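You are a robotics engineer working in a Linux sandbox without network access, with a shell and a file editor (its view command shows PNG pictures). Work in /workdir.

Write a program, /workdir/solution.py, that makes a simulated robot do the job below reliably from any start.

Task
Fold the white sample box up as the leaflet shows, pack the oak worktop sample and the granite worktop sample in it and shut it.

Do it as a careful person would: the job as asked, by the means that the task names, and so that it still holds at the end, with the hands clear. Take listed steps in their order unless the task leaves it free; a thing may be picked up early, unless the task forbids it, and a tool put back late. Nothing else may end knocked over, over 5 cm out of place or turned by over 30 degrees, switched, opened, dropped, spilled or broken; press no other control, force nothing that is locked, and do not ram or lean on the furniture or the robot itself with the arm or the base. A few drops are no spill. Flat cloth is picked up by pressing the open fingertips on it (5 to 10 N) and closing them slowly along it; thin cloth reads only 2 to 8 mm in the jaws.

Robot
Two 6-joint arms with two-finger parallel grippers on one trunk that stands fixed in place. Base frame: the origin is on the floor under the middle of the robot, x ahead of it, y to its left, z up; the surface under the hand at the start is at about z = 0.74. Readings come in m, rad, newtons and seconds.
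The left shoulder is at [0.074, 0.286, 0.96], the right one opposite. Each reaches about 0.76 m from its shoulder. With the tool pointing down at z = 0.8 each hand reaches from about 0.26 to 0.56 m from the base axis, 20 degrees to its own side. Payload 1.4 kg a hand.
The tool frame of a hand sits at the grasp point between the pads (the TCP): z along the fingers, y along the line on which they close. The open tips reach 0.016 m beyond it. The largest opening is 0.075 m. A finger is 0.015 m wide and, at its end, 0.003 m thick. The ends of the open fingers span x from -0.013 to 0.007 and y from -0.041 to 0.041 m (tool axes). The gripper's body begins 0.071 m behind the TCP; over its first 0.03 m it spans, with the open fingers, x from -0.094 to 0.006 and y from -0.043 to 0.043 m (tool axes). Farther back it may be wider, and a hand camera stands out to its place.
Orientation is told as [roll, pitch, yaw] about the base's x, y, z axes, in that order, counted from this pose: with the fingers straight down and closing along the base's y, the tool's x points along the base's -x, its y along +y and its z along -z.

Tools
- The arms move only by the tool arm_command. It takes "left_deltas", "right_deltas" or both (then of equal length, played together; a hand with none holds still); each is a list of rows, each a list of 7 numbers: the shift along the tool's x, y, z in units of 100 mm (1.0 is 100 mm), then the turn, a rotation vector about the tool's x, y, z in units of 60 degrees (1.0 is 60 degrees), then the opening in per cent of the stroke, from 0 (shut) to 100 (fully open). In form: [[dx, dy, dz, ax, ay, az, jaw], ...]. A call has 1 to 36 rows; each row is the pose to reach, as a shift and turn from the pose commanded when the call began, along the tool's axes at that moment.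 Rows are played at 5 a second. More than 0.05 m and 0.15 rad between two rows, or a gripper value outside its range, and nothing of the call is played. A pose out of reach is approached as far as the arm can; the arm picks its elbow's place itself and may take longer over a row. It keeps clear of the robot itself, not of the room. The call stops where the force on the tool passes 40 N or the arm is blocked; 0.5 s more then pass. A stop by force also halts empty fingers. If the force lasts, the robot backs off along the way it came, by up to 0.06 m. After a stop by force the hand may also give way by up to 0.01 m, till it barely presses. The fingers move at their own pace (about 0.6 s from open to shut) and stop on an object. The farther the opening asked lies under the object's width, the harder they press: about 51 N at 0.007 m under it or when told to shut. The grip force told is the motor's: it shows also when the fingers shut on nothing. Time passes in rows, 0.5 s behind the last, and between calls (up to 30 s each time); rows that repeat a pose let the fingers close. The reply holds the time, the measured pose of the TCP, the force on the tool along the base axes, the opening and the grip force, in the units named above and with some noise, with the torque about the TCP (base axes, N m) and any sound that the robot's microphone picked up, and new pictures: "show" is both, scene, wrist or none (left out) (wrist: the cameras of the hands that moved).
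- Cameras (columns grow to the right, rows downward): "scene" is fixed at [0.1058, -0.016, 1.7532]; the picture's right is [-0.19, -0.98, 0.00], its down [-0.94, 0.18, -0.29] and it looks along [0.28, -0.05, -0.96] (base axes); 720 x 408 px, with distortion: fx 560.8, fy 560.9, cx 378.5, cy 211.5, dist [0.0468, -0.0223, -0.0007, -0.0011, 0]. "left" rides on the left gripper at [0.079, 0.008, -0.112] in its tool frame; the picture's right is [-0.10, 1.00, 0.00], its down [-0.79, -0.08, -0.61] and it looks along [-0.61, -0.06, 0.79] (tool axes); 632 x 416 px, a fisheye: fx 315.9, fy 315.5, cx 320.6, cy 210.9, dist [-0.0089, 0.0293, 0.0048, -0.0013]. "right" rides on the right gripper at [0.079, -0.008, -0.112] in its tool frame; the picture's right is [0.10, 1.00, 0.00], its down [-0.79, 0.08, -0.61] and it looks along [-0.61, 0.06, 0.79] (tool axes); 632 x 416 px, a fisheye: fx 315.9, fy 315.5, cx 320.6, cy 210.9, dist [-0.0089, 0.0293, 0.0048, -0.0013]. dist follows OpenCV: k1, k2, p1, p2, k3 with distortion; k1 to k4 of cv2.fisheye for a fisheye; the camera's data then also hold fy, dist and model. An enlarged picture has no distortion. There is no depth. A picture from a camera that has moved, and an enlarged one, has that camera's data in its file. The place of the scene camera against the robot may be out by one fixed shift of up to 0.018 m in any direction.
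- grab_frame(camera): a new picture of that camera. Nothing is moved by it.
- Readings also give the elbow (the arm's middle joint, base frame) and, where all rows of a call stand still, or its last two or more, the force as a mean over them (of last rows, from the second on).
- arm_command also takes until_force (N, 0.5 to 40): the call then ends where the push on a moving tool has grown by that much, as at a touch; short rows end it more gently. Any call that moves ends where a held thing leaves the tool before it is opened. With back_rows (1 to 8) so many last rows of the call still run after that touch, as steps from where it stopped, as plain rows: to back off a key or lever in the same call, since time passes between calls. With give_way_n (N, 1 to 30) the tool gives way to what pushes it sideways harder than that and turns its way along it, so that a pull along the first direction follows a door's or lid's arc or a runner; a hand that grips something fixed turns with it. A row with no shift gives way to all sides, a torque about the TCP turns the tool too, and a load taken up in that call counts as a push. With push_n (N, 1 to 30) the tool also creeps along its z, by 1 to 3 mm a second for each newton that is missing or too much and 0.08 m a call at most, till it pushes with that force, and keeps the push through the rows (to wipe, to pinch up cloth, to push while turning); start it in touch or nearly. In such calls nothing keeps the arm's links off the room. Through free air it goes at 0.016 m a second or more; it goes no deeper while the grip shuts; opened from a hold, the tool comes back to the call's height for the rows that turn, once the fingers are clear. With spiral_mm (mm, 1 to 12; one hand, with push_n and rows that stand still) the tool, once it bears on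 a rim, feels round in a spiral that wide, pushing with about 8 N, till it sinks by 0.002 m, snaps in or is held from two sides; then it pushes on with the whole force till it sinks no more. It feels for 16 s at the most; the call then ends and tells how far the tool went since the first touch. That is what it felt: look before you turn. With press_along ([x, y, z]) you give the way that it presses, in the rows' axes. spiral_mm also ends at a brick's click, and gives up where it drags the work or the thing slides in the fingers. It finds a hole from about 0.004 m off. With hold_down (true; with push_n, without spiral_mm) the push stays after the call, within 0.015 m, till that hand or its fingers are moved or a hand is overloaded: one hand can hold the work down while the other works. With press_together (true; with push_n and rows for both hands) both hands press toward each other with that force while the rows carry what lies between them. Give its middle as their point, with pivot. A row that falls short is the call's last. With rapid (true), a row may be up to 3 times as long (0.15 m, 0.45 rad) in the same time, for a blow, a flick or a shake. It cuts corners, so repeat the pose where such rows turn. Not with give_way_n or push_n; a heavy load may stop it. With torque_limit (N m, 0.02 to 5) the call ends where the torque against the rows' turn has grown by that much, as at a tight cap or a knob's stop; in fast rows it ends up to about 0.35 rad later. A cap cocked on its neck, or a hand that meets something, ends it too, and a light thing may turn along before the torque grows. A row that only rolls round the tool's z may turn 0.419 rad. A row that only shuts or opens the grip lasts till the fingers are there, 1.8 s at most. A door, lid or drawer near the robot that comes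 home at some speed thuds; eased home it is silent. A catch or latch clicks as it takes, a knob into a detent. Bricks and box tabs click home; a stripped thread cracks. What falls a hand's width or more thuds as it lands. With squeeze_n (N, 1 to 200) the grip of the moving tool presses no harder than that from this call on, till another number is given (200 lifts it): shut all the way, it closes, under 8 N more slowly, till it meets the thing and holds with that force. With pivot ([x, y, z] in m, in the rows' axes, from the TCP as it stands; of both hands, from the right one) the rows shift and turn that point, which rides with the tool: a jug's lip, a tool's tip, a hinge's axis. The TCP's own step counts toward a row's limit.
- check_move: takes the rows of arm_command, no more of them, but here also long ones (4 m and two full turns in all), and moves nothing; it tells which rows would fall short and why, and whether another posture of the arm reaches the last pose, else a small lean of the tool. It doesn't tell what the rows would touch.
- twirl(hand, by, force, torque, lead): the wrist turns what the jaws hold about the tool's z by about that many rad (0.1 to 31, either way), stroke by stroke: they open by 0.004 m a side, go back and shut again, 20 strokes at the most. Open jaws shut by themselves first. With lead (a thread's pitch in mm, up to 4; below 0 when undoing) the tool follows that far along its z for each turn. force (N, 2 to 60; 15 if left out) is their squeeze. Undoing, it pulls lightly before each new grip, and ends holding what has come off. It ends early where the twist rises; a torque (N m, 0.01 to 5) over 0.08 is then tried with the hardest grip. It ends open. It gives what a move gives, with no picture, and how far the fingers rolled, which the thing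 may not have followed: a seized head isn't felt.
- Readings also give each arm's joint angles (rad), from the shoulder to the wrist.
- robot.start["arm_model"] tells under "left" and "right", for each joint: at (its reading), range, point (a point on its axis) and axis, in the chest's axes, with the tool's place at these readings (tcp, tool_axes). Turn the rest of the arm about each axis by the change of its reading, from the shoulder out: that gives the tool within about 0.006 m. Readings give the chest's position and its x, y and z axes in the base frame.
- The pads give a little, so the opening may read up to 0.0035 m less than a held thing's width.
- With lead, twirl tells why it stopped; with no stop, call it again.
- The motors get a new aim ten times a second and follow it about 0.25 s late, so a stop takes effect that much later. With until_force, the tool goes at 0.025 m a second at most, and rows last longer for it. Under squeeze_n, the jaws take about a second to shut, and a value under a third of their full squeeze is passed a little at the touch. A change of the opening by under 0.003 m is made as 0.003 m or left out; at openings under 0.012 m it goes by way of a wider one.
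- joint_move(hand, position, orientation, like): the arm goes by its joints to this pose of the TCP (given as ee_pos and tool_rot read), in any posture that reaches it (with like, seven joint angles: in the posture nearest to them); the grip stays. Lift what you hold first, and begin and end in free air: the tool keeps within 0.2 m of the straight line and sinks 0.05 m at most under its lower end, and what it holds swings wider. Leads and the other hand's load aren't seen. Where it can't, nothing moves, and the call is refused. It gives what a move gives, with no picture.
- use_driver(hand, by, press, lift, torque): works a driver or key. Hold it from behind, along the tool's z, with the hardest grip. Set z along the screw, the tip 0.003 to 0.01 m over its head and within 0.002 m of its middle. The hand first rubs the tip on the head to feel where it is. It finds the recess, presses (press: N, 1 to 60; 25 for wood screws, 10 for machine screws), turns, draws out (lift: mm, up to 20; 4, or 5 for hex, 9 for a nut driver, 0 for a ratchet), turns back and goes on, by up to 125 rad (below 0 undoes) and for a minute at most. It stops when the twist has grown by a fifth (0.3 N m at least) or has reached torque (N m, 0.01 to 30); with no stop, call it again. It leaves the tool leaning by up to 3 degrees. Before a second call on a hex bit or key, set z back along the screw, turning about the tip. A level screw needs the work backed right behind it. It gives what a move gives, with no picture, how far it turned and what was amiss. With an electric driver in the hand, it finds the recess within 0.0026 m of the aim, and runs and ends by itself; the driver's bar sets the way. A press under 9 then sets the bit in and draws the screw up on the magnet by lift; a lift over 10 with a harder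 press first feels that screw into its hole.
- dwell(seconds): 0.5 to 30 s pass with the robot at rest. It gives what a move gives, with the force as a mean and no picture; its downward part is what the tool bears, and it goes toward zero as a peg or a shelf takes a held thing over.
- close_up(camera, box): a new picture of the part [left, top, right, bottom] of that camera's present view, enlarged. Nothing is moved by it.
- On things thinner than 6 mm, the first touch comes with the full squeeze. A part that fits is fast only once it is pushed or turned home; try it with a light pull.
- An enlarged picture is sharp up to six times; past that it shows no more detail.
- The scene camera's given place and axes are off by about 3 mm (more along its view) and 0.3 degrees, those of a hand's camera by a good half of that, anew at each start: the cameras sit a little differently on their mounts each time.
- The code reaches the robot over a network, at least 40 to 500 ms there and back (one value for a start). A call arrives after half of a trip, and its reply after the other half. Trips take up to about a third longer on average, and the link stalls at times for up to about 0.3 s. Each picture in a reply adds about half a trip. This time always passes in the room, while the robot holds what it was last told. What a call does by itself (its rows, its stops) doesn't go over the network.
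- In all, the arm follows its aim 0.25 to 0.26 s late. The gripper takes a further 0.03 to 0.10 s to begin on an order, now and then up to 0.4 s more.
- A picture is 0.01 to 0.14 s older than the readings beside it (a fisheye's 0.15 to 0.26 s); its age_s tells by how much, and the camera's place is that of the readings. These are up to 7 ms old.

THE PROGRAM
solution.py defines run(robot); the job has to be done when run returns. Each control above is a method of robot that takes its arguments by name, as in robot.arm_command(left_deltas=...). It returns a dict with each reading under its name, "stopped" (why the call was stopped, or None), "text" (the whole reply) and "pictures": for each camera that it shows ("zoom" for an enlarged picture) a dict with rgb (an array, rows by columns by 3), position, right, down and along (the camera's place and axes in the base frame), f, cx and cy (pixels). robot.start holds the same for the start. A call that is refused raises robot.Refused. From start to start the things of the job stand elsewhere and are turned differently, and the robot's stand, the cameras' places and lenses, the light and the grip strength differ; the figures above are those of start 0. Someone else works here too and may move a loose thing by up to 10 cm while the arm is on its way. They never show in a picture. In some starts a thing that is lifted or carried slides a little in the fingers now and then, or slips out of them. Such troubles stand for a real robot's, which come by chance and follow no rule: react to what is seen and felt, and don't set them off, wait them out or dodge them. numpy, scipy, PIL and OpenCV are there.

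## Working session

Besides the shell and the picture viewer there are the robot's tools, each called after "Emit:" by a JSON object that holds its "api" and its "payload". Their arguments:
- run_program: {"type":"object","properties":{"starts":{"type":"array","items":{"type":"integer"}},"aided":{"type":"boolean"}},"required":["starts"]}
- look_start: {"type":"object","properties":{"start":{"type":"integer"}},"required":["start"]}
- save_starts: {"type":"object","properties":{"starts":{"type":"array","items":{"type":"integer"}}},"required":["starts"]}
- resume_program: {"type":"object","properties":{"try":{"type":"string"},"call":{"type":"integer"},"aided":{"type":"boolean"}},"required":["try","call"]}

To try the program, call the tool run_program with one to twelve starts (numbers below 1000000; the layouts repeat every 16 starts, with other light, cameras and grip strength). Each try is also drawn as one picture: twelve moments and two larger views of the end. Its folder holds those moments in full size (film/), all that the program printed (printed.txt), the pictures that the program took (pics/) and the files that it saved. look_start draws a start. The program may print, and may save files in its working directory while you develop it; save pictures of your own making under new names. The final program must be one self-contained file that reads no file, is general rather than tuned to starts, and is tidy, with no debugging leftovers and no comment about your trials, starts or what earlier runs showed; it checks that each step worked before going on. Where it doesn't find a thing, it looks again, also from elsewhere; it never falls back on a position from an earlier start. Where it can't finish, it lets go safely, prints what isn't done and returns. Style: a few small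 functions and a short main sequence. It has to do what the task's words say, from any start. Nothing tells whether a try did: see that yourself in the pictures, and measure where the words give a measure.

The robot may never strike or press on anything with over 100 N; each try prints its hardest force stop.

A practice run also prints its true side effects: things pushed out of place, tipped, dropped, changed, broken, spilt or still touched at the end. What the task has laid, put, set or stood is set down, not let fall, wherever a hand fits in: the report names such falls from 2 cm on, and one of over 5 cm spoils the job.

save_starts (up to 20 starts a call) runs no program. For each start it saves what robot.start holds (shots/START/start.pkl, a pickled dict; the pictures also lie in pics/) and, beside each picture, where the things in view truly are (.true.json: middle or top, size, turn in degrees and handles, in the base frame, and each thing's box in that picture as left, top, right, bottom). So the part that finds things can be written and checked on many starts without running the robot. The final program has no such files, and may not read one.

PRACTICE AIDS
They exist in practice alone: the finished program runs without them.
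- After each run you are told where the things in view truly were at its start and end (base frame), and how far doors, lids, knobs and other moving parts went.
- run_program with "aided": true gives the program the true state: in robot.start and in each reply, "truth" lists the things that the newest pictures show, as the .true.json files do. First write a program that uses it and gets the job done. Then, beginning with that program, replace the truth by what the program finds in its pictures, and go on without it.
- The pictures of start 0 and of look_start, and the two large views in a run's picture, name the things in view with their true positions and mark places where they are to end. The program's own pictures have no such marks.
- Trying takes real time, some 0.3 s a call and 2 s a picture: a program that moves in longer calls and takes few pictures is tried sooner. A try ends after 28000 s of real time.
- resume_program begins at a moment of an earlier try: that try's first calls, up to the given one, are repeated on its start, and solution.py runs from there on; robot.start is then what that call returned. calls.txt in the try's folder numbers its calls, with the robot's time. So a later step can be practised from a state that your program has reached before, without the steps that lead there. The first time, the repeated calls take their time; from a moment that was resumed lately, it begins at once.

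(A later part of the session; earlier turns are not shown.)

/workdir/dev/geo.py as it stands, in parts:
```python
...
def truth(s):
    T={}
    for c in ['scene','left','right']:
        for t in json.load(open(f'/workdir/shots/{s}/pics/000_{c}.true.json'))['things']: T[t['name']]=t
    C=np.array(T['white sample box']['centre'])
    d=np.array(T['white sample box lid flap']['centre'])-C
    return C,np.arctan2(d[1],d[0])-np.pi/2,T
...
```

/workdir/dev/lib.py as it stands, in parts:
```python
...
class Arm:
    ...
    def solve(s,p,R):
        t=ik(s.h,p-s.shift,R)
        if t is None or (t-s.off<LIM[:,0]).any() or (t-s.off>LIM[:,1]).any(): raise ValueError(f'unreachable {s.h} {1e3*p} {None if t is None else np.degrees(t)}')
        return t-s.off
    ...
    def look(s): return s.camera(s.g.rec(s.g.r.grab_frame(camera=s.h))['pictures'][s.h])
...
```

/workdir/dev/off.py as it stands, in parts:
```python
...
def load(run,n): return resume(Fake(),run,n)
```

```bash
mkdir -p /workdir/src; cd /workdir/src; cat > a_base.py <<'E'
"""Fold the sample box up, pack the two worktop samples in it and shut it.

Base-frame lengths are metres and angles of the card are degrees. Places on the box
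are millimetres in its own frame: x across it, away from the robot, y towards the
lid, z up from the table. Jaw openings are millimetres.
"""
import itertools
import re
from collections import namedtuple

import cv2
import numpy as np
from scipy.ndimage import map_coordinates, maximum_filter1d
from scipy.optimize import least_squares
from scipy.spatial.transform import Rotation

MM = 1e-3
TABLE = 0.74
UP = np.array([0.0, 0.0, 1.0])
DOWN = np.diag([-1.0, 1.0, -1.0])
TCP = np.zeros(3)
TIP = np.array([-3, 0, 16]) * MM
OPEN = 75


class Setback(Exception):
    """An action did not go as meant; it may be tried again after a new look."""


class Unfinished(Exception):
    """A step of the job could not be done."""


# ------------------------------------------------------------------ geometry

def sin(degrees):
    return np.sin(np.radians(degrees))


def cos(degrees):
    return np.cos(np.radians(degrees))


def unit(v):
    return np.asarray(v, float) / np.linalg.norm(v, axis=-1, keepdims=True)


def rotation(vector):
    return Rotation.from_rotvec(vector).as_matrix()


def about(axis, degrees):
    return rotation(np.asarray(axis, float) * np.radians(degrees))


def rotation_vector(R):
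    return Rotation.from_matrix(R).as_rotvec()


def frame(z, x):
    """Tool axes with the fingers along z and the x axis as near to x as can be."""
    z = unit(z)
    y = unit(np.cross(z, x))
    return np.c_[np.cross(y, z), y, z]


# ---------------------------------------------------------------- kinematics

LINKS = np.array([[20, 0, 0], [0, 0, 264], [245, 0, 60], [74, 0, 0], [35, 0, 0]]) * MM
JOINT_AXES = np.eye(3)[[2, 1, 1, 1, 2, 0]]
FLANGE = np.array([[0, 0, 1.0], [0, 1, 0], [-1, 0, 0]])
LOWER = np.array([-2.5, -1.536, -1.536, -1.536, -1.536, -2.059])
UPPER = np.array([2.5, 2.059, 1.483, 1.536, 1.536, 2.059])
STIFFNESS = np.array([80, 80, 80, 10, 10, 10.0])
STICTION = np.array([4, 11, 11, 6, 6, 7]) * 1e-3
Chain = namedtuple('Chain', 'p R points axes')


def shoulder(side):
    return np.array([0.06, 0.3 * side, 0.96])


def forward(side, q):
    """The tool's pose, with a point and the axis of every joint."""
    turns = rotation(JOINT_AXES * q[:, None])
    R, points, axes = turns[0], [shoulder(side)], [UP]
    for link, axis, turn in zip(LINKS, JOINT_AXES[1:], turns[1:]):
        points.append(points[-1] + R @ link)
        axes.append(R @ axis)
        R = R @ turn
    return Chain(points[-1] + R @ [0.1313, 0, -0.044], R @ FLANGE, np.array(points), np.array(axes))


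def inverse(side, p, R):
    """Joint angles for a tool pose, or None if the arm is too short."""
    wrist = p - 0.044 * R[:, 0] - 0.1663 * R[:, 2] - shoulder(side)
    q1 = np.arctan2(wrist[1], wrist[0])
    pitch, q5, q6 = Rotation.from_matrix(rotation(-q1 * UP) @ R @ FLANGE.T).as_euler('YZX')
    pitch += 2 * np.pi * (pitch < -1.5)
    r = np.hypot(*wrist[:2]) - 0.02 - 0.074 * np.cos(pitch)
    z = wrist[2] + 0.074 * np.sin(pitch)
    upper, fore = np.linalg.norm(LINKS[1:3], axis=1)
    bend = (r * r + z * z - upper ** 2 - fore ** 2) / (2 * upper * fore)
    if abs(bend) > 1:
        return None
    q2 = np.arctan2(r, z) - np.arctan2(fore * np.sqrt(1 - bend ** 2), upper + fore * bend)
    q3 = np.arccos(bend) - np.arctan2(0.245, 0.06)
    return np.array([q1, q2, q3, pitch - q2 - q3, q5, q6])


def jacobian(chain, point):
    return np.cross(chain.axes, point - chain.points).T


def joint_room(q):
    """How far a posture is from the joint stops and from a stretched elbow."""
    return -1 if q is None else min((q - LOWER).min(), (UPPER - q).min(), 0.4 * (q[2] + 1.33))


# The hand as balls and as blocks, in its tool frame.
BALLS = np.array([[-5, 0, 0, 20], [-20, 0, -40, 35], [-15, 0, -100, 45], [-70, 0, -100, 45],
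                  [-44, 0, -130, 58], [-44, 0, -190, 45], [79, 0, -115, 32], [30, 0, -120, 30]]) * MM
PALM = np.array([[-94, -43, -101, 6, 43, -71], [-85, -62, -145, 0, 62, -101],
                 [55, -24, -145, 103, 24, -100], [-80, -38, -240, -8, 38, -145]]) * MM
HAND = np.vstack([PALM, np.array([[-15, -43, -25, 7, 43, 16], [-45, -60, -71, 7, 60, -25]]) * MM])


def corners(blocks):
    return np.array([c for b in blocks for c in itertools.product(*b.reshape(2, 3).T)])


PALM_CORNERS = corners(PALM)


def balls(chain):
    """Hand, wrist and forearm as rows of centre and radius."""
    hand = np.c_[BALLS[:, :3] @ chain.R.T + chain.p, BALLS[:, 3]]
    forearm = np.c_[np.linspace(chain.points[3], chain.points[2], 6), np.full(6, 0.042)]
    return np.vstack([hand, forearm, np.r_[chain.points[4] + 0.06 * chain.axes[4], 0.04]])


def apart(A, B):
    return (np.linalg.norm(A[:, None, :3] - B[:, :3], axis=2) - A[:, None, 3] - B[:, 3]).min()


E
cat > b_box.py <<'E'
# ------------------------------------------------------------------- the box

CARD = 2.8
Panel = namedtuple('Panel', 'parent hinge outward outline')


def rectangle(x0, x1, y0, y1):
    return [(x0, y0), (x1, y0), (x1, y1), (x0, y1)]


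def symmetric(half):
    return half + [(-x, y) for x, y in half[::-1]]


def blank():
    """The panels as they lie flat, parents first."""
    inner = [(31, -181), (34, -184), (63, -184), (66, -181), (81.5, -181), (83.5, -132.3)]
    panels = {
        'floor': Panel(None, 0, (0, 0), rectangle(-86.4, 86.4, -76.5, 76.7)),
        'front': Panel('floor', 76.5, (0, -1), rectangle(-88.5, 88.5, -125.5, -76.5)),
        'top': Panel('front', 125.5, (0, -1), rectangle(-83.5, 83.5, -132.3, -125.5)),
        'inner': Panel('top', 132.3, (0, -1), symmetric(inner)),
        'back': Panel('floor', 76.7, (0, 1), rectangle(-87.5, 87.5, 76.7, 125.7)),
        'lid': Panel('back', 125.7, (0, 1), rectangle(-83, 83, 125.7, 268.7)),
        'flap': Panel('lid', 268.7, (0, 1), symmetric([(78, 268.7), (78, 271.5), (66, 312)]))}
    front_ear = [(90, -73.3), (90, -134), (124, -134), (134.5, -114), (134.5, -73.3)]
    back_ear = [(90, 73.3), (134.5, 73.3), (134.5, 112), (124, 131), (90, 131)]
    wing = [(82.1, 133.5), (90, 134.5), (100, 141), (110, 154), (124, 178), (124, 249), (82.1, 264)]
    for where, s in (('near', -1), ('far', 1)):
        side = where + ' side'
        for name, parent, hinge, outward, outline in (
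                (side, 'floor', 86.4, (s, 0), rectangle(86.4, 136.5, -74.5, 74.5)),
                (where + ' front ear', side, 73.3, (0, -1), front_ear),
                (where + ' back ear', side, 73.3, (0, 1), back_ear),
                (where + ' wing', 'lid', 82.1, (s, 0), wing)):
            panels[name] = Panel(parent, hinge, outward, [(s * x, y) for x, y in outline])
    return panels


PANELS = blank()
NAMES = list(PANELS)


def panel_map():
    """Half-millimetre raster of the flat blank that holds each panel's number."""
    raster = np.full((1200, 600), -1, np.int16)
    for k, panel in enumerate(PANELS.values()):
        cv2.fillPoly(raster, [np.int32(np.round((np.array(panel.outline) + (150, 250)) * 2))], k)
    return raster


PANEL_MAP = panel_map()


def panel_at(flat):
    column = np.clip(flat[..., 0] * 2000 + 300.5, 0, 599).astype(int)
    return PANEL_MAP[np.clip(flat[..., 1] * 2000 + 500.5, 0, 1199).astype(int), column]


def rim_points(step=5):
    """Points round every panel: its number, place, outward normal and whether it is a cut edge."""
    found = []
    for k, (name, panel) in enumerate(PANELS.items()):
        outline = np.c_[panel.outline, np.zeros(len(panel.outline))]
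        joined = [i for i, n in enumerate(NAMES) if n == panel.parent or PANELS[n].parent == name]
        sense = np.sign(cv2.contourArea(np.float32(panel.outline), True))
        for a, b in zip(outline, np.roll(outline, -1, 0)):
            normal, count = sense * np.cross(unit(b - a), UP), int(np.linalg.norm(b - a) / step)
            for i in range(count):
                point = (a + (b - a) * (i + 0.5) / count) * MM
                found.append((k, point, normal, panel_at(point + 2 * MM * normal) not in joined))
    return [np.array(column) for column in zip(*found)]


RIM_PANEL, RIM, RIM_NORMAL, RIM_CUT = rim_points()
GRID = np.array([(x, y, 0) for x in range(-120, 121, 20) for y in range(-170, 311, 20)]) * MM
SURFACE = np.vstack([RIM[::2], GRID[panel_at(GRID) >= 0]])
SURFACE_PANEL = np.r_[RIM_PANEL[::2], panel_at(GRID)[panel_at(GRID) >= 0]]


class Box:
    """Where the box lies and how far each panel is folded.

    With the lid to the robot's right the axes are left-handed, so that one
    description of the moves serves for both ways round.
    """

    def __init__(self, x, y, yaw, angles=None):
        self.place = np.array([x, y, yaw], float)
        self.angles = dict.fromkeys(NAMES, 0.0) if angles is None else dict(angles)
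        self.lid_side = 1 if cos(yaw) > 0 else -1
        self.centre = np.array([x, y, TABLE])
        self.axes = about(UP, yaw) * [self.lid_side, 1, 1]

    def folded(self, angles):
        return Box(*self.place, {**self.angles, **angles})

    def shifted(self, change):
        return Box(*(self.place + change), self.angles)

    def way(self, x, y, z):
        return self.axes @ [x, y, z]

    def at(self, x, y, z):
        return self.centre + self.way(x, y, z) * MM

    def frames(self):
        """For each panel, the turn and shift from the flat blank to where it is now."""
        outward = np.array([(*panel.outward, 0) for panel in PANELS.values()], float)
        turns = rotation(np.cross(outward, UP) * np.radians([self.angles[n] for n in NAMES])[:, None])
        R, p = [self.axes], [self.at(0, 0, CARD / 2)]
        for name, u, turn in list(zip(NAMES, outward, turns))[1:]:
            parent, hinge = NAMES.index(PANELS[name].parent), u * PANELS[name].hinge * MM
            p.append(p[parent] + R[parent] @ (hinge - turn @ hinge))
            R.append(R[parent] @ turn)
        return np.array(R), np.array(p)

    def on(self, name, x, y, z=0):
        """A point of a panel, given as on the flat blank, and the panel's axes."""
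        R, p = (part[NAMES.index(name)] for part in self.frames())
        return p + R @ [x, y, z] * MM, R

    def carry(self, panels, points):
        R, p = self.frames()
        return np.einsum('nij,nj->ni', R[panels], points) + p[panels]

    def surface(self):
        return self.carry(SURFACE_PANEL, SURFACE)

    def depths(self, eye, targets):
        """Where each panel cuts each sight line, as a share of the way to the target."""
        R, p = self.frames()
        start = np.einsum('kji,kj->ki', R, eye - p)[:, None]
        ray = (targets - eye) @ R
        share = -start[..., 2] / (ray[..., 2] + 1e-12)
        hit = panel_at(start + share[..., None] * ray) == np.arange(len(NAMES))[:, None]
        return np.where(hit & (share > 0), share, np.inf)


E
cat > c_see.py <<'E'
# -------------------------------------------------------------------- seeing

FINGER = np.array([[-14, -1, 18], [8, -1, 18], [-14, 6, 18], [8, 6, 18], [9, -1, -71], [9, 42, -71],
                   [9, 40, -50], [-80, -1, -71], [-80, 42, -71], [-45, -1, -35]]) * MM


class View:
    """A picture of a hand camera, with the camera's place and what the hands hide."""

    def __init__(self, picture, position, axes, pivot, hands=()):
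        self.lens = picture['f'], picture['fy'], picture['cx'], picture['cy'], picture['dist']
        self.rgb, self.pivot, self.mounted = picture['rgb'], pivot, (position, axes)
        self.correct(np.zeros(6))
        light = np.log(cv2.GaussianBlur(self.rgb.astype('f4'), (0, 0), 0.9) + 12)
        self.brightness, self.chroma = light[..., 1], light[..., 2] - light[..., 0]
        whiteness = light[..., 2] - 0.55 * light[..., 0]
        self.slope = np.gradient(whiteness)[::-1]
        self.free = np.zeros(self.chroma.shape, np.uint8)
        self.free[3:-3, 3:-3] = 1
        for points in hands:
            cv2.fillConvexPoly(self.free, cv2.convexHull(np.int32(self.project(points))), 0)

    def correct(self, error):
        """Put the camera off its reckoned place by a shift and a turn about the hand."""
        position, axes = self.mounted
        turn = rotation(error[3:])
        self.error, self.axes = error, turn @ axes
        self.eye = turn @ (position - self.pivot) + self.pivot + error[:3]

    def project(self, points):
        fx, fy, cx, cy, k = self.lens
        x, y, z = np.moveaxis((points - self.eye) @ self.axes, -1, 0)
        r = np.hypot(x, y) + 1e-12
        t = np.minimum(np.arctan2(r, z), 1.6)
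        scale = t * np.polyval([*k[3::-1], 1], t * t) / r
        return np.stack([x * scale * fx + cx, y * scale * fy + cy], -1)

    def read(self, image, pixels):
        return map_coordinates(image, [pixels[..., 1], pixels[..., 0]], order=1)

    def sees(self, pixels):
        return self.read(self.free.astype('f4'), pixels) > 0.99

    def contrast(self, pixels, normals, reach):
        """Offsets along the normals, and how sharply the whiteness falls at each."""
        offsets = np.arange(-reach, reach + 0.1, 0.5)
        line = pixels[:, None] + normals[:, None] * offsets[:, None]
        fall = -sum(self.read(self.slope[i], line) * normals[:, i, None] for i in (0, 1))
        return offsets, fall * self.sees(line)


Edges = namedtuple('Edges', 'panels points pixels normals')
CLEAR_EDGE = 0.05


def visible_edges(box, view):
    """Points where white card should end in the picture, at a cut edge or against the table."""
    R, p = box.frames()
    middle = box.carry(RIM_PANEL, RIM)
    outward, face = np.einsum('nij,nj->ni', R[RIM_PANEL], RIM_NORMAL), R[RIM_PANEL, :, 2]
    distance = np.linalg.norm(view.eye - middle, axis=1, keepdims=True)
    sight, pixel = (view.eye - middle) / distance, distance / view.lens[0]
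    nearer = np.sign((face * sight).sum(1, keepdims=True))
    facing = (outward * sight).sum(1, keepdims=True)
    across = np.cross(np.cross(outward, face), sight)
    length = np.linalg.norm(across, axis=1, keepdims=True)
    across *= np.sign((across * (outward - (facing > 0) * nearer * face)).sum(1, keepdims=True)) / length
    probe = across * (1.4 * MM + 2.5 * pixel)
    depth = box.depths(view.eye, np.vstack([middle, middle - probe, middle + probe])).reshape(len(p), 3, -1)
    depth[RIM_PANEL, 0, np.arange(len(RIM))] = np.inf
    front, inside, outside = depth.min(0)
    shown = (front > 1 - 2 * MM / distance[:, 0]) & (length[:, 0] > 0.35)
    cut = RIM_CUT & (facing * CARD * MM > 0.9 * pixel)[:, 0]
    near = shown & np.isfinite(inside) & (cut | np.isinf(outside))
    far = shown & np.isfinite(outside) & cut
    half = nearer * UP * CARD / 2 * MM
    panels = np.r_[RIM_PANEL[near], RIM_PANEL[far]]
    points = np.vstack([(RIM + half)[near], (RIM - half)[far]])
    world = box.carry(panels, points)
    pixels = view.project(world)
    along = np.cross(outward, face)
    tangent = unit(view.project(world + np.vstack([along[near], along[far]]) * MM) - pixels)
    normals = tangent[:, ::-1] * [1, -1]
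    darker = view.project(world + np.vstack([across[near], -across[far]]) * MM) - pixels
    normals *= np.sign((darker * normals).sum(1, keepdims=True))
    keep = view.sees(pixels + 3 * normals) & view.sees(pixels - 3 * normals)
    return Edges(panels[keep], points[keep], pixels[keep], normals[keep])


def support(box, view):
    """For each edge point that should be seen, from 0 to 1, whether the picture shows it."""
    edges = visible_edges(box, view)
    return np.clip(view.contrast(edges.pixels, edges.normals, 1)[1].max(1) / CLEAR_EDGE, 0, 1)


def evidence(box, views):
    return sum((support(box, view) - 0.45).sum() for view in views)


def slide(box, view):
    """The small shift and turn on the table that lays most edges on those of the picture."""
    edges = visible_edges(box, view)
    offsets, fall = view.contrast(edges.pixels, edges.normals, 40)
    shown = maximum_filter1d(np.clip(fall / CLEAR_EDGE, 0, 1), 5, axis=1)
    steps = np.diag([2 * MM, 2 * MM, 0.7])
    moves = np.array([((view.project(box.shifted(step).carry(edges.panels, edges.points)) - edges.pixels)
                       * edges.normals).sum(1) for step in steps])
    trials = np.array(list(itertools.product(range(-8, 9), repeat=3)))
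    index = np.clip(np.round(2 * (trials @ moves - offsets[0])), 0, len(offsets) - 1).astype(int)
    score = shown[np.arange(len(shown)), index].sum(1) - 0.03 * (trials ** 2).sum(1)
    return trials[score.argmax()] @ steps


def match_edges(box, view, reach):
    """The edges that the picture shows nearby, moved to where it shows them."""
    edges = visible_edges(box, view)
    offsets, fall = view.contrast(edges.pixels, edges.normals, reach + 1)
    peak = (fall[:, 1:-1] > fall[:, :-2]) & (fall[:, 1:-1] >= fall[:, 2:])
    worth = peak * np.minimum(fall[:, 1:-1], 2 * CLEAR_EDGE) * (1 - 0.5 * (offsets[1:-1] / reach) ** 2)
    k, rows = worth.argmax(1) + 1, np.arange(len(fall))
    before, here, after = fall[rows, k - 1], fall[rows, k], fall[rows, k + 1]
    offset = offsets[k] + 0.25 * (before - after) / np.minimum(before - 2 * here + after, -1e-9)
    found = Edges(edges.panels, edges.points, edges.pixels + offset[:, None] * edges.normals, edges.normals)
    return Edges(*(column[worth.max(1) > 0.4 * CLEAR_EDGE] for column in found))


def refine(box, views, names=(), freedom=1.0, doubt=(3 * MM, 0.012), reaches=(5, 3, 2, 2)):
    """Fit the box's place, the named folds and each camera's error to the pictures.

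    Returns the box and the information matrix of the fit, cameras last.
    """
    start, own = box, 3 + len(names)
    spread = np.r_[np.array([0.02, 0.02, 6]) * freedom + 1e-7, [10.0] * len(names),
                   np.tile(np.repeat(doubt, 3), len(views))]
    x = np.r_[np.zeros(own), np.concatenate([view.error for view in views])] / spread

    def apply(x):
        value = x * spread
        for view, error in zip(views, value[own:].reshape(-1, 6)):
            view.correct(error)
        return start.shifted(value[:3]).folded({n: start.angles[n] + v for n, v in zip(names, value[3:])})

    def misses(x):
        trial = apply(x)
        return np.concatenate([((view.project(trial.carry(e.panels, e.points)) - e.pixels) * e.normals).sum(1)
                               for view, e in zip(views, matches)])

    for reach in reaches:
        matches = [match_edges(apply(x), view, reach) for view in views]
        miss = misses(x)
        J = np.stack([(misses(x + 1e-3 * step) - miss) / 1e-3 for step in np.eye(len(x))], 1)
        change, scale = np.zeros(len(x)), max(0.7, reach / 4)
        for _ in range(6):
            weight = 0.15 / (scale ** 2 + (miss + J @ change) ** 2)
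            information = J.T @ (J * weight[:, None]) + np.eye(len(x))
            change = -np.linalg.solve(information, J.T @ (weight * miss) + x)
        x = x + change
    return apply(x), information / np.outer(spread, spread)


def unfold(box, views, ranges):
    """Try the folds through their ranges, one after another, for the best evidence."""
    for name in list(ranges) * min(len(ranges), 2):
        trials = [box.folded({name: angle}) for angle in np.arange(ranges[name][0], ranges[name][1] + 1, 2.0)]
        box = max(trials, key=lambda trial: evidence(trial, views))
    return box


E
cat > /workdir/dev/v0.py <<'E'
import pickle,numpy as np,sys,time,glob
for f in sorted(glob.glob('/workdir/src/[a-y]_*.py')): exec(compile(open(f).read(),f,'exec'))
np.set_printoptions(precision=1, suppress=True, linewidth=200)
OLD=dict(ls='near side',rs='far side',lfe='near front ear',rfe='far front ear',lbe='near back ear',rbe='far back ear',lw='near wing',rw='far wing')
def overlay(box,v):
    im=cv2.resize(v.rgb[...,::-1],None,fx=1.5,fy=1.5,interpolation=cv2.INTER_CUBIC).copy();e=visible_edges(box,v);s=support(box,v)
    im[cv2.resize(v.free,None,fx=1.5,fy=1.5,interpolation=cv2.INTER_NEAREST)==0,0]=160
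    for p,k in zip(e.pixels,s): cv2.circle(im,tuple(np.int32(((p+0.5)*1.5-0.5)*16)),14,(0,int(255*k),int(255*(1-k))),-1,cv2.LINE_AA,4)
    return im
def tile(I,cols=2,name='/tmp/a.png'):
    I=list(I)
    while len(I)%cols: I.append(I[0]*0)
    cv2.imwrite(name,np.vstack([np.hstack(I[i:i+cols]) for i in range(0,len(I),cols)]))
E
cd /workdir/dev; cat > v1.py <<'E'
exec(open('v0.py').read())
D=pickle.load(open('../runs/086_start8/views.pkl','rb'));I=[]
for d in D:
    c=d['cam'];A=np.c_[c['right'],c['down'],c['along']];s=1 if d['hand']=='left' else -1
    M=np.array([[-0.1*s,1,0],[-.79,-.08*s,-.61],[-.61,-.06*s,.79]]).T;R=A@np.linalg.inv(M)
    hands=[(FINGER+[0,0.0375,0])*[1,k,1]@R.T+d['pivot'] for k in(1,-1)]+[corners(np.array([[-.094,-.06,-.1,0.006,.06,-.071]]))@R.T+d['pivot']]
    v=View(c,c['position'],A,d['pivot'],hands)
    box=Box(*d['C'][:2],np.degrees(np.arctan2(d['B'][1,0],d['B'][0,0]))).folded({OLD.get(k,k):a for k,a in d['ang'].items()}).folded({'near front ear':90,'far front ear':90})
    t=time.time();sh=slide(box,v);t1=time.time();b=box.shifted(sh);names=['near wing','far wing','near back ear','far back ear','flap']
    b,inf=refine(b,[v]);t2=time.time();b=unfold(b,[v],{n:(0,110) for n in names});t3=time.time();b,inf=refine(b,[v],names)
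    print(sh*[1e3,1e3,1],(b.place-box.place)*[1e3,1e3,1],v.error*([1e3]*3+[57]*3),np.array([b.angles[n] for n in names]),np.array([box.angles[n] for n in names]),len(support(b,v)),support(b,v).mean().round(2),np.diff([t,t1,t2,t3]))
    I.append(overlay(b,v))
tile(I)
E
python3 v1.py
```

```text
[-2.  2.  0.] [-1.1  3.  -0.2] [-0.   0.   0.7  0.2 -0.3  0. ] [ 84.7 101.5  86.4  81.3  -0.1] [81.8 82.8 87.7 82.2  0.3] 329 0.73 [0.  0.  1.6]
[-4.  -2.   0.7] [-3.  -0.1  0.3] [-0.  -0.   1.9  0.2 -0.3  0. ] [ 0.  84.7 86.6 81.7  0.6] [81.8 82.8 87.7 82.2  0.3] 234 0.89 [0.  0.  1.7]
[-4.  4.  0.] [-3.4  2.3 -0.1] [ 0.  -0.   2.6  0.1 -0.5  0. ] [81.  84.2 82.6 78.9  3.7] [81.8 82.8 87.7 82.2  0.3] 313 0.83 [0.  0.  1.6]
[-8.  -8.   0.7] [-4.3  0.2  0.1] [-0.  -0.   3.1  0.6 -0.7  0. ] [ 0.  83.2 88.1 81.9  2.1] [81.8 82.8 87.7 82.2  0.3] 278 0.83 [0.  0.  1.8]
```

View /tmp/a.png

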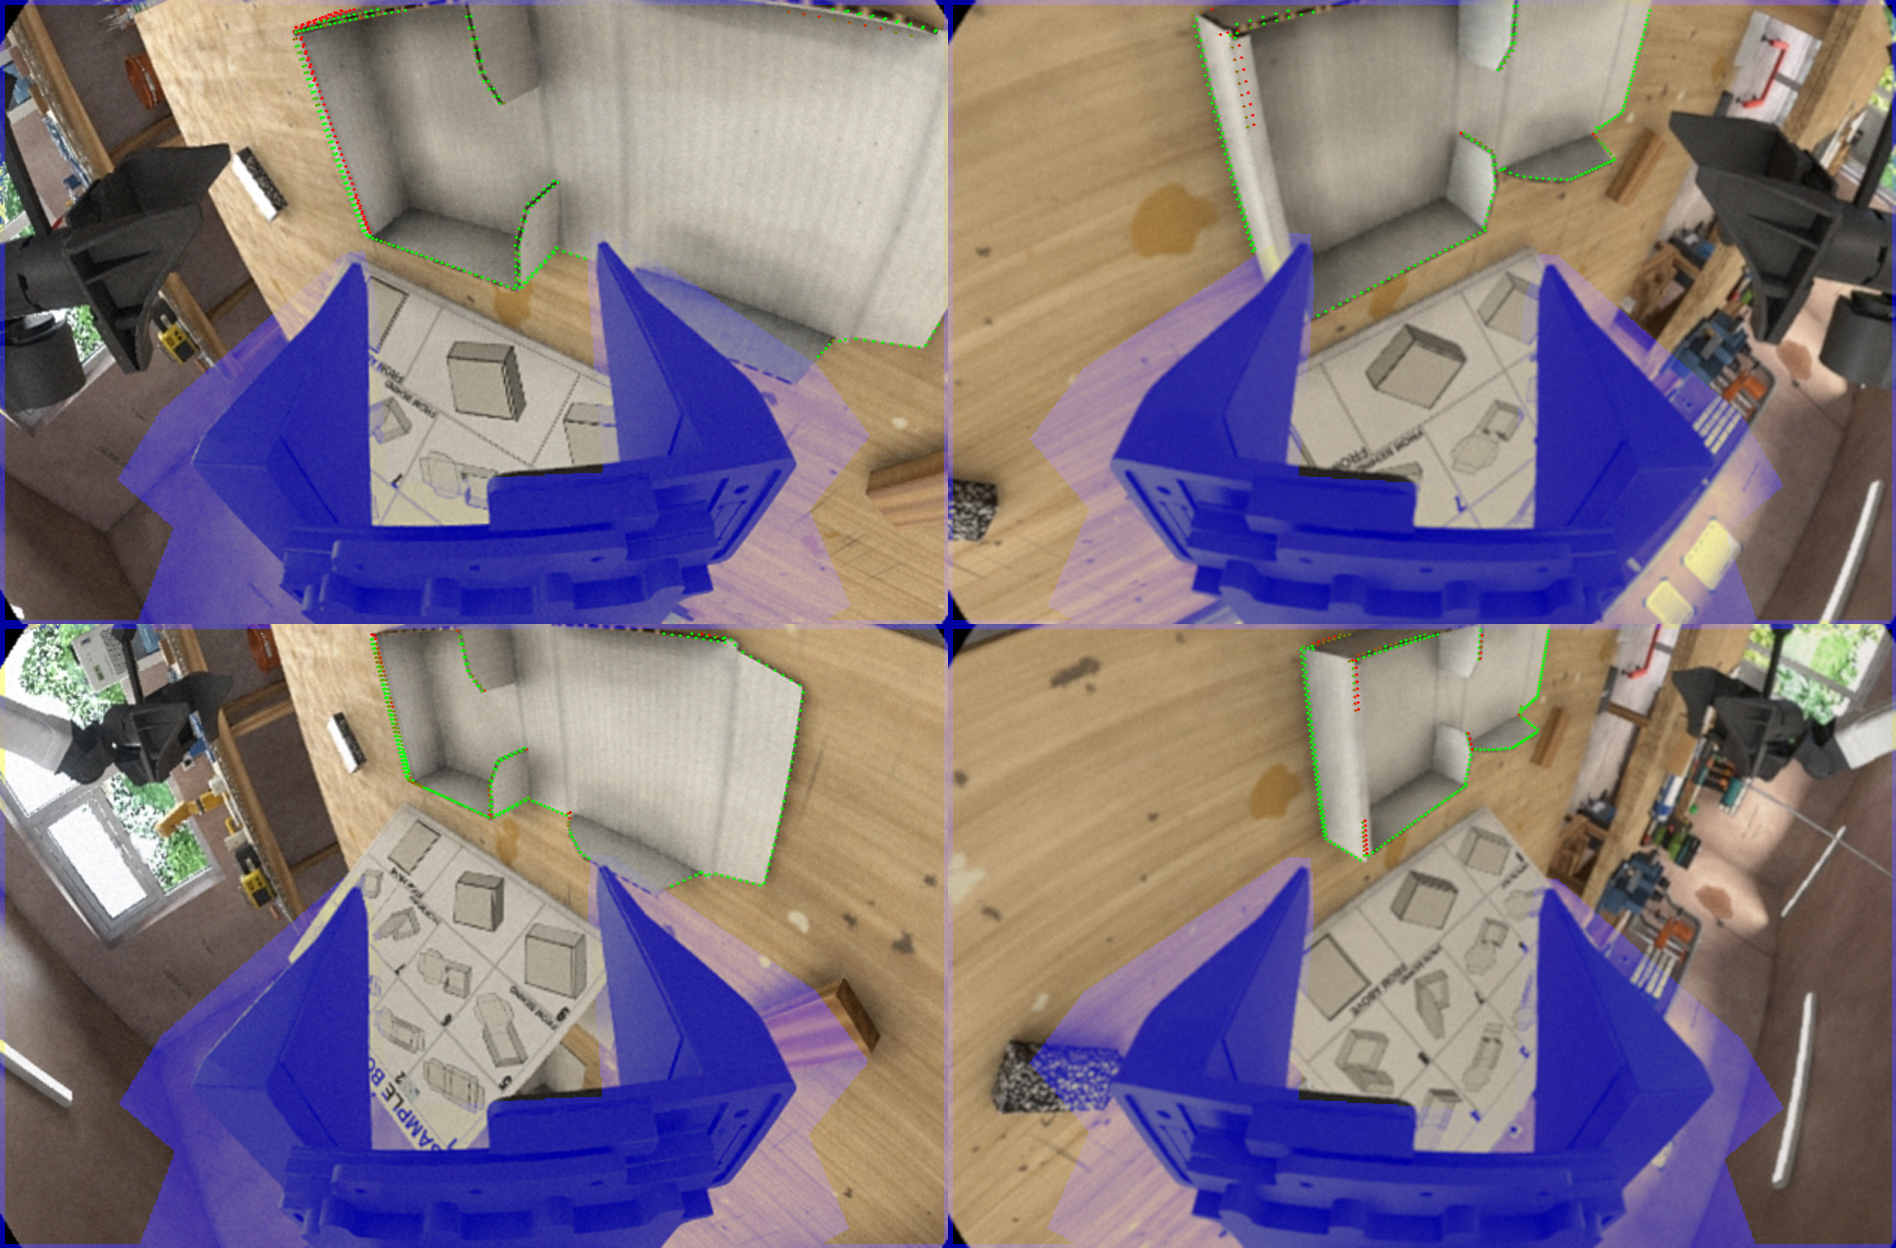

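```bash
cd /workdir/src; python3 - <<'E'
s=open('c_see.py').read()
s=s.replace("""[9, -1, -71], [9, 42, -71],
                   [9, 40, -50], [-80, -1, -71], [-80, 42, -71], [-45, -1, -35]]""","""[9, -1, -71], [9, 27, -71],
                   [9, 28, -52], [-80, -1, -71], [-80, 27, -71], [-45, -1, -35]]""")
old=s[s.index("    probe = across *"):s.index("    world = box.carry(panels")]
new='''    probe = across * (CARD / 2 * MM + 2.5 * pixel)
    targets = np.vstack([middle, middle - probe, middle + probe, middle + across * MM])
    depth = box.depths(view.eye, targets).reshape(len(p), 4, -1)
    depth[RIM_PANEL, 0, np.arange(len(RIM))] = np.inf
    front, inside, outside, beside = depth.min(0)
    shown = (front > 1 - 0.5 * MM / distance[:, 0]) & (length[:, 0] > 0.35)
    cut = RIM_CUT & (facing * CARD * MM > 0.9 * pixel)[:, 0]
    near = shown & np.isfinite(inside) & (cut | np.isinf(outside) & np.isinf(beside))
    far = shown & np.isfinite(outside) & cut
    half = np.where(RIM_CUT[:, None], nearer * UP, np.einsum('nji,nj->ni', R[RIM_PANEL], across)) * CARD / 2 * MM
    panels = np.r_[RIM_PANEL[near], RIM_PANEL[far]]
    points = np.vstack([(RIM + half)[near], (RIM - half)[far]])
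'''
open('c_see.py','w').write(s.replace(old,new))
E
cd ../dev; python3 v1.py; cat > v2.py <<'E'
exec(open('v0.py').read())
from geo import truth
for s in range(16):
    C,yaw,T=truth(s);st=pickle.load(open(f'/workdir/shots/{s}/start.pkl','rb'));o=[]
    for h in('left','right'):
        c=st['pictures'][h];a=c['rgb'].astype('f4');L=np.log(cv2.GaussianBlur(a,(0,0),1.5)+12);k=(L[...,2]-L[...,0])[:165];g=L[:165,:,1]
        w=(k<-0.15)&(g>4.7);kw=np.median(k[w]);gw=np.median(g[w]);cm=(k>kw+0.2)&(g>gw-0.1)
        o.append(f"wood {kw:.2f}±{np.percentile(k[w],84)-kw:.2f} g {gw:.2f} card {np.median(k[cm]) if cm.sum()>500 else 9:.2f} g {np.median(g[cm]) if cm.sum()>500 else 0:.2f}")
    print(s,' | '.join(o))
E
python3 v2.py
```

```text
[-2.  2.  0.] [-1.4  2.  -0.1] [-0.   0.   0.9  0.  -0.1  0. ] [80.9  7.9 86.1 80.7  0.4] [81.8 82.8 87.7 82.2  0.3] 242 0.92 [0.  0.  1.9]
[-4.   0.   0.7] [-3.   1.6  0.2] [ 0.  -0.   2.5  0.3 -0.1  0. ] [ 0.  84.3 87.4 82.4  1.7] [81.8 82.8 87.7 82.2  0.3] 219 0.92 [0.  0.  1.9]
[-4.  4.  0.] [-3.1  0.9 -0. ] [-0.  -0.   1.9 -0.2 -0.6  0. ] [81.2 84.  83.2 79.1  2.5] [81.8 82.8 87.7 82.2  0.3] 263 0.88 [0. 0. 2.]
[-10.   -8.    0.7] [-4.3  1.6 -0. ] [ 0.  -0.   2.7  0.7 -0.7  0. ] [ 0.  83.5 91.  83.2  2. ] [81.8 82.8 87.7 82.2  0.3] 241 0.89 [0.  0.  1.9]
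0 wood -0.30±0.05 g 5.13 card 0.07 g 5.43 | wood -0.36±0.04 g 5.33 card -0.05 g 5.42
1 wood -0.41±0.25 g 5.05 card -0.10 g 5.36 | wood -0.21±0.02 g 5.01 card 9.00 g 0.00
2 wood -0.40±0.23 g 5.08 card -0.07 g 5.37 | wood -0.28±0.04 g 5.07 card 9.00 g 0.00
3 wood -0.43±0.04 g 5.11 card -0.12 g 5.09 | wood -0.25±0.04 g 5.16 card 9.00 g 0.00
4 wood -0.46±0.02 g 5.24 card -0.05 g 5.58 | wood -0.25±0.05 g 5.38 card 0.06 g 5.52
5 wood -0.45±0.02 g 5.10 card -0.09 g 5.32 | wood -0.40±0.02 g 5.16 card -0.07 g 5.32
6 wood -0.56±0.09 g 5.18 card -0.23 g 5.13 | wood -0.38±0.22 g 5.26 card -0.09 g 5.50
7 wood -0.39±0.03 g 5.27 card -0.02 g 5.57 | wood -0.32±0.15 g 5.14 card -0.08 g 5.56
8 wood -0.45±0.06 g 5.08 card -0.08 g 5.31 | wood -0.43±0.04 g 5.13 card -0.11 g 5.26
9 wood -0.49±0.26 g 5.19 card -0.11 g 5.54 | wood -0.22±0.05 g 5.18 card -0.01 g 5.57
10 wood -0.51±0.05 g 5.13 card -0.21 g 5.21 | wood -0.22±0.06 g 5.28 card 9.00 g 0.00
11 wood -0.46±0.04 g 5.10 card -0.14 g 5.18 | wood -0.17±0.02 g 4.91 card 9.00 g 0.00
12 wood -0.48±0.06 g 5.17 card -0.11 g 5.54 | wood -0.45±0.29 g 5.30 card -0.15 g 5.48
13 wood -0.45±0.03 g 5.14 card -0.08 g 5.47 | wood -0.45±0.24 g 5.26 card -0.14 g 5.39
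14 wood -0.24±0.04 g 5.13 card 9.00 g 0.00 | wood -0.28±0.11 g 5.33 card 9.00 g 0.00
15 wood -0.45±0.03 g 4.95 card -0.08 g 5.29 | wood -0.35±0.06 g 5.19 card -0.03 g 5.29
```

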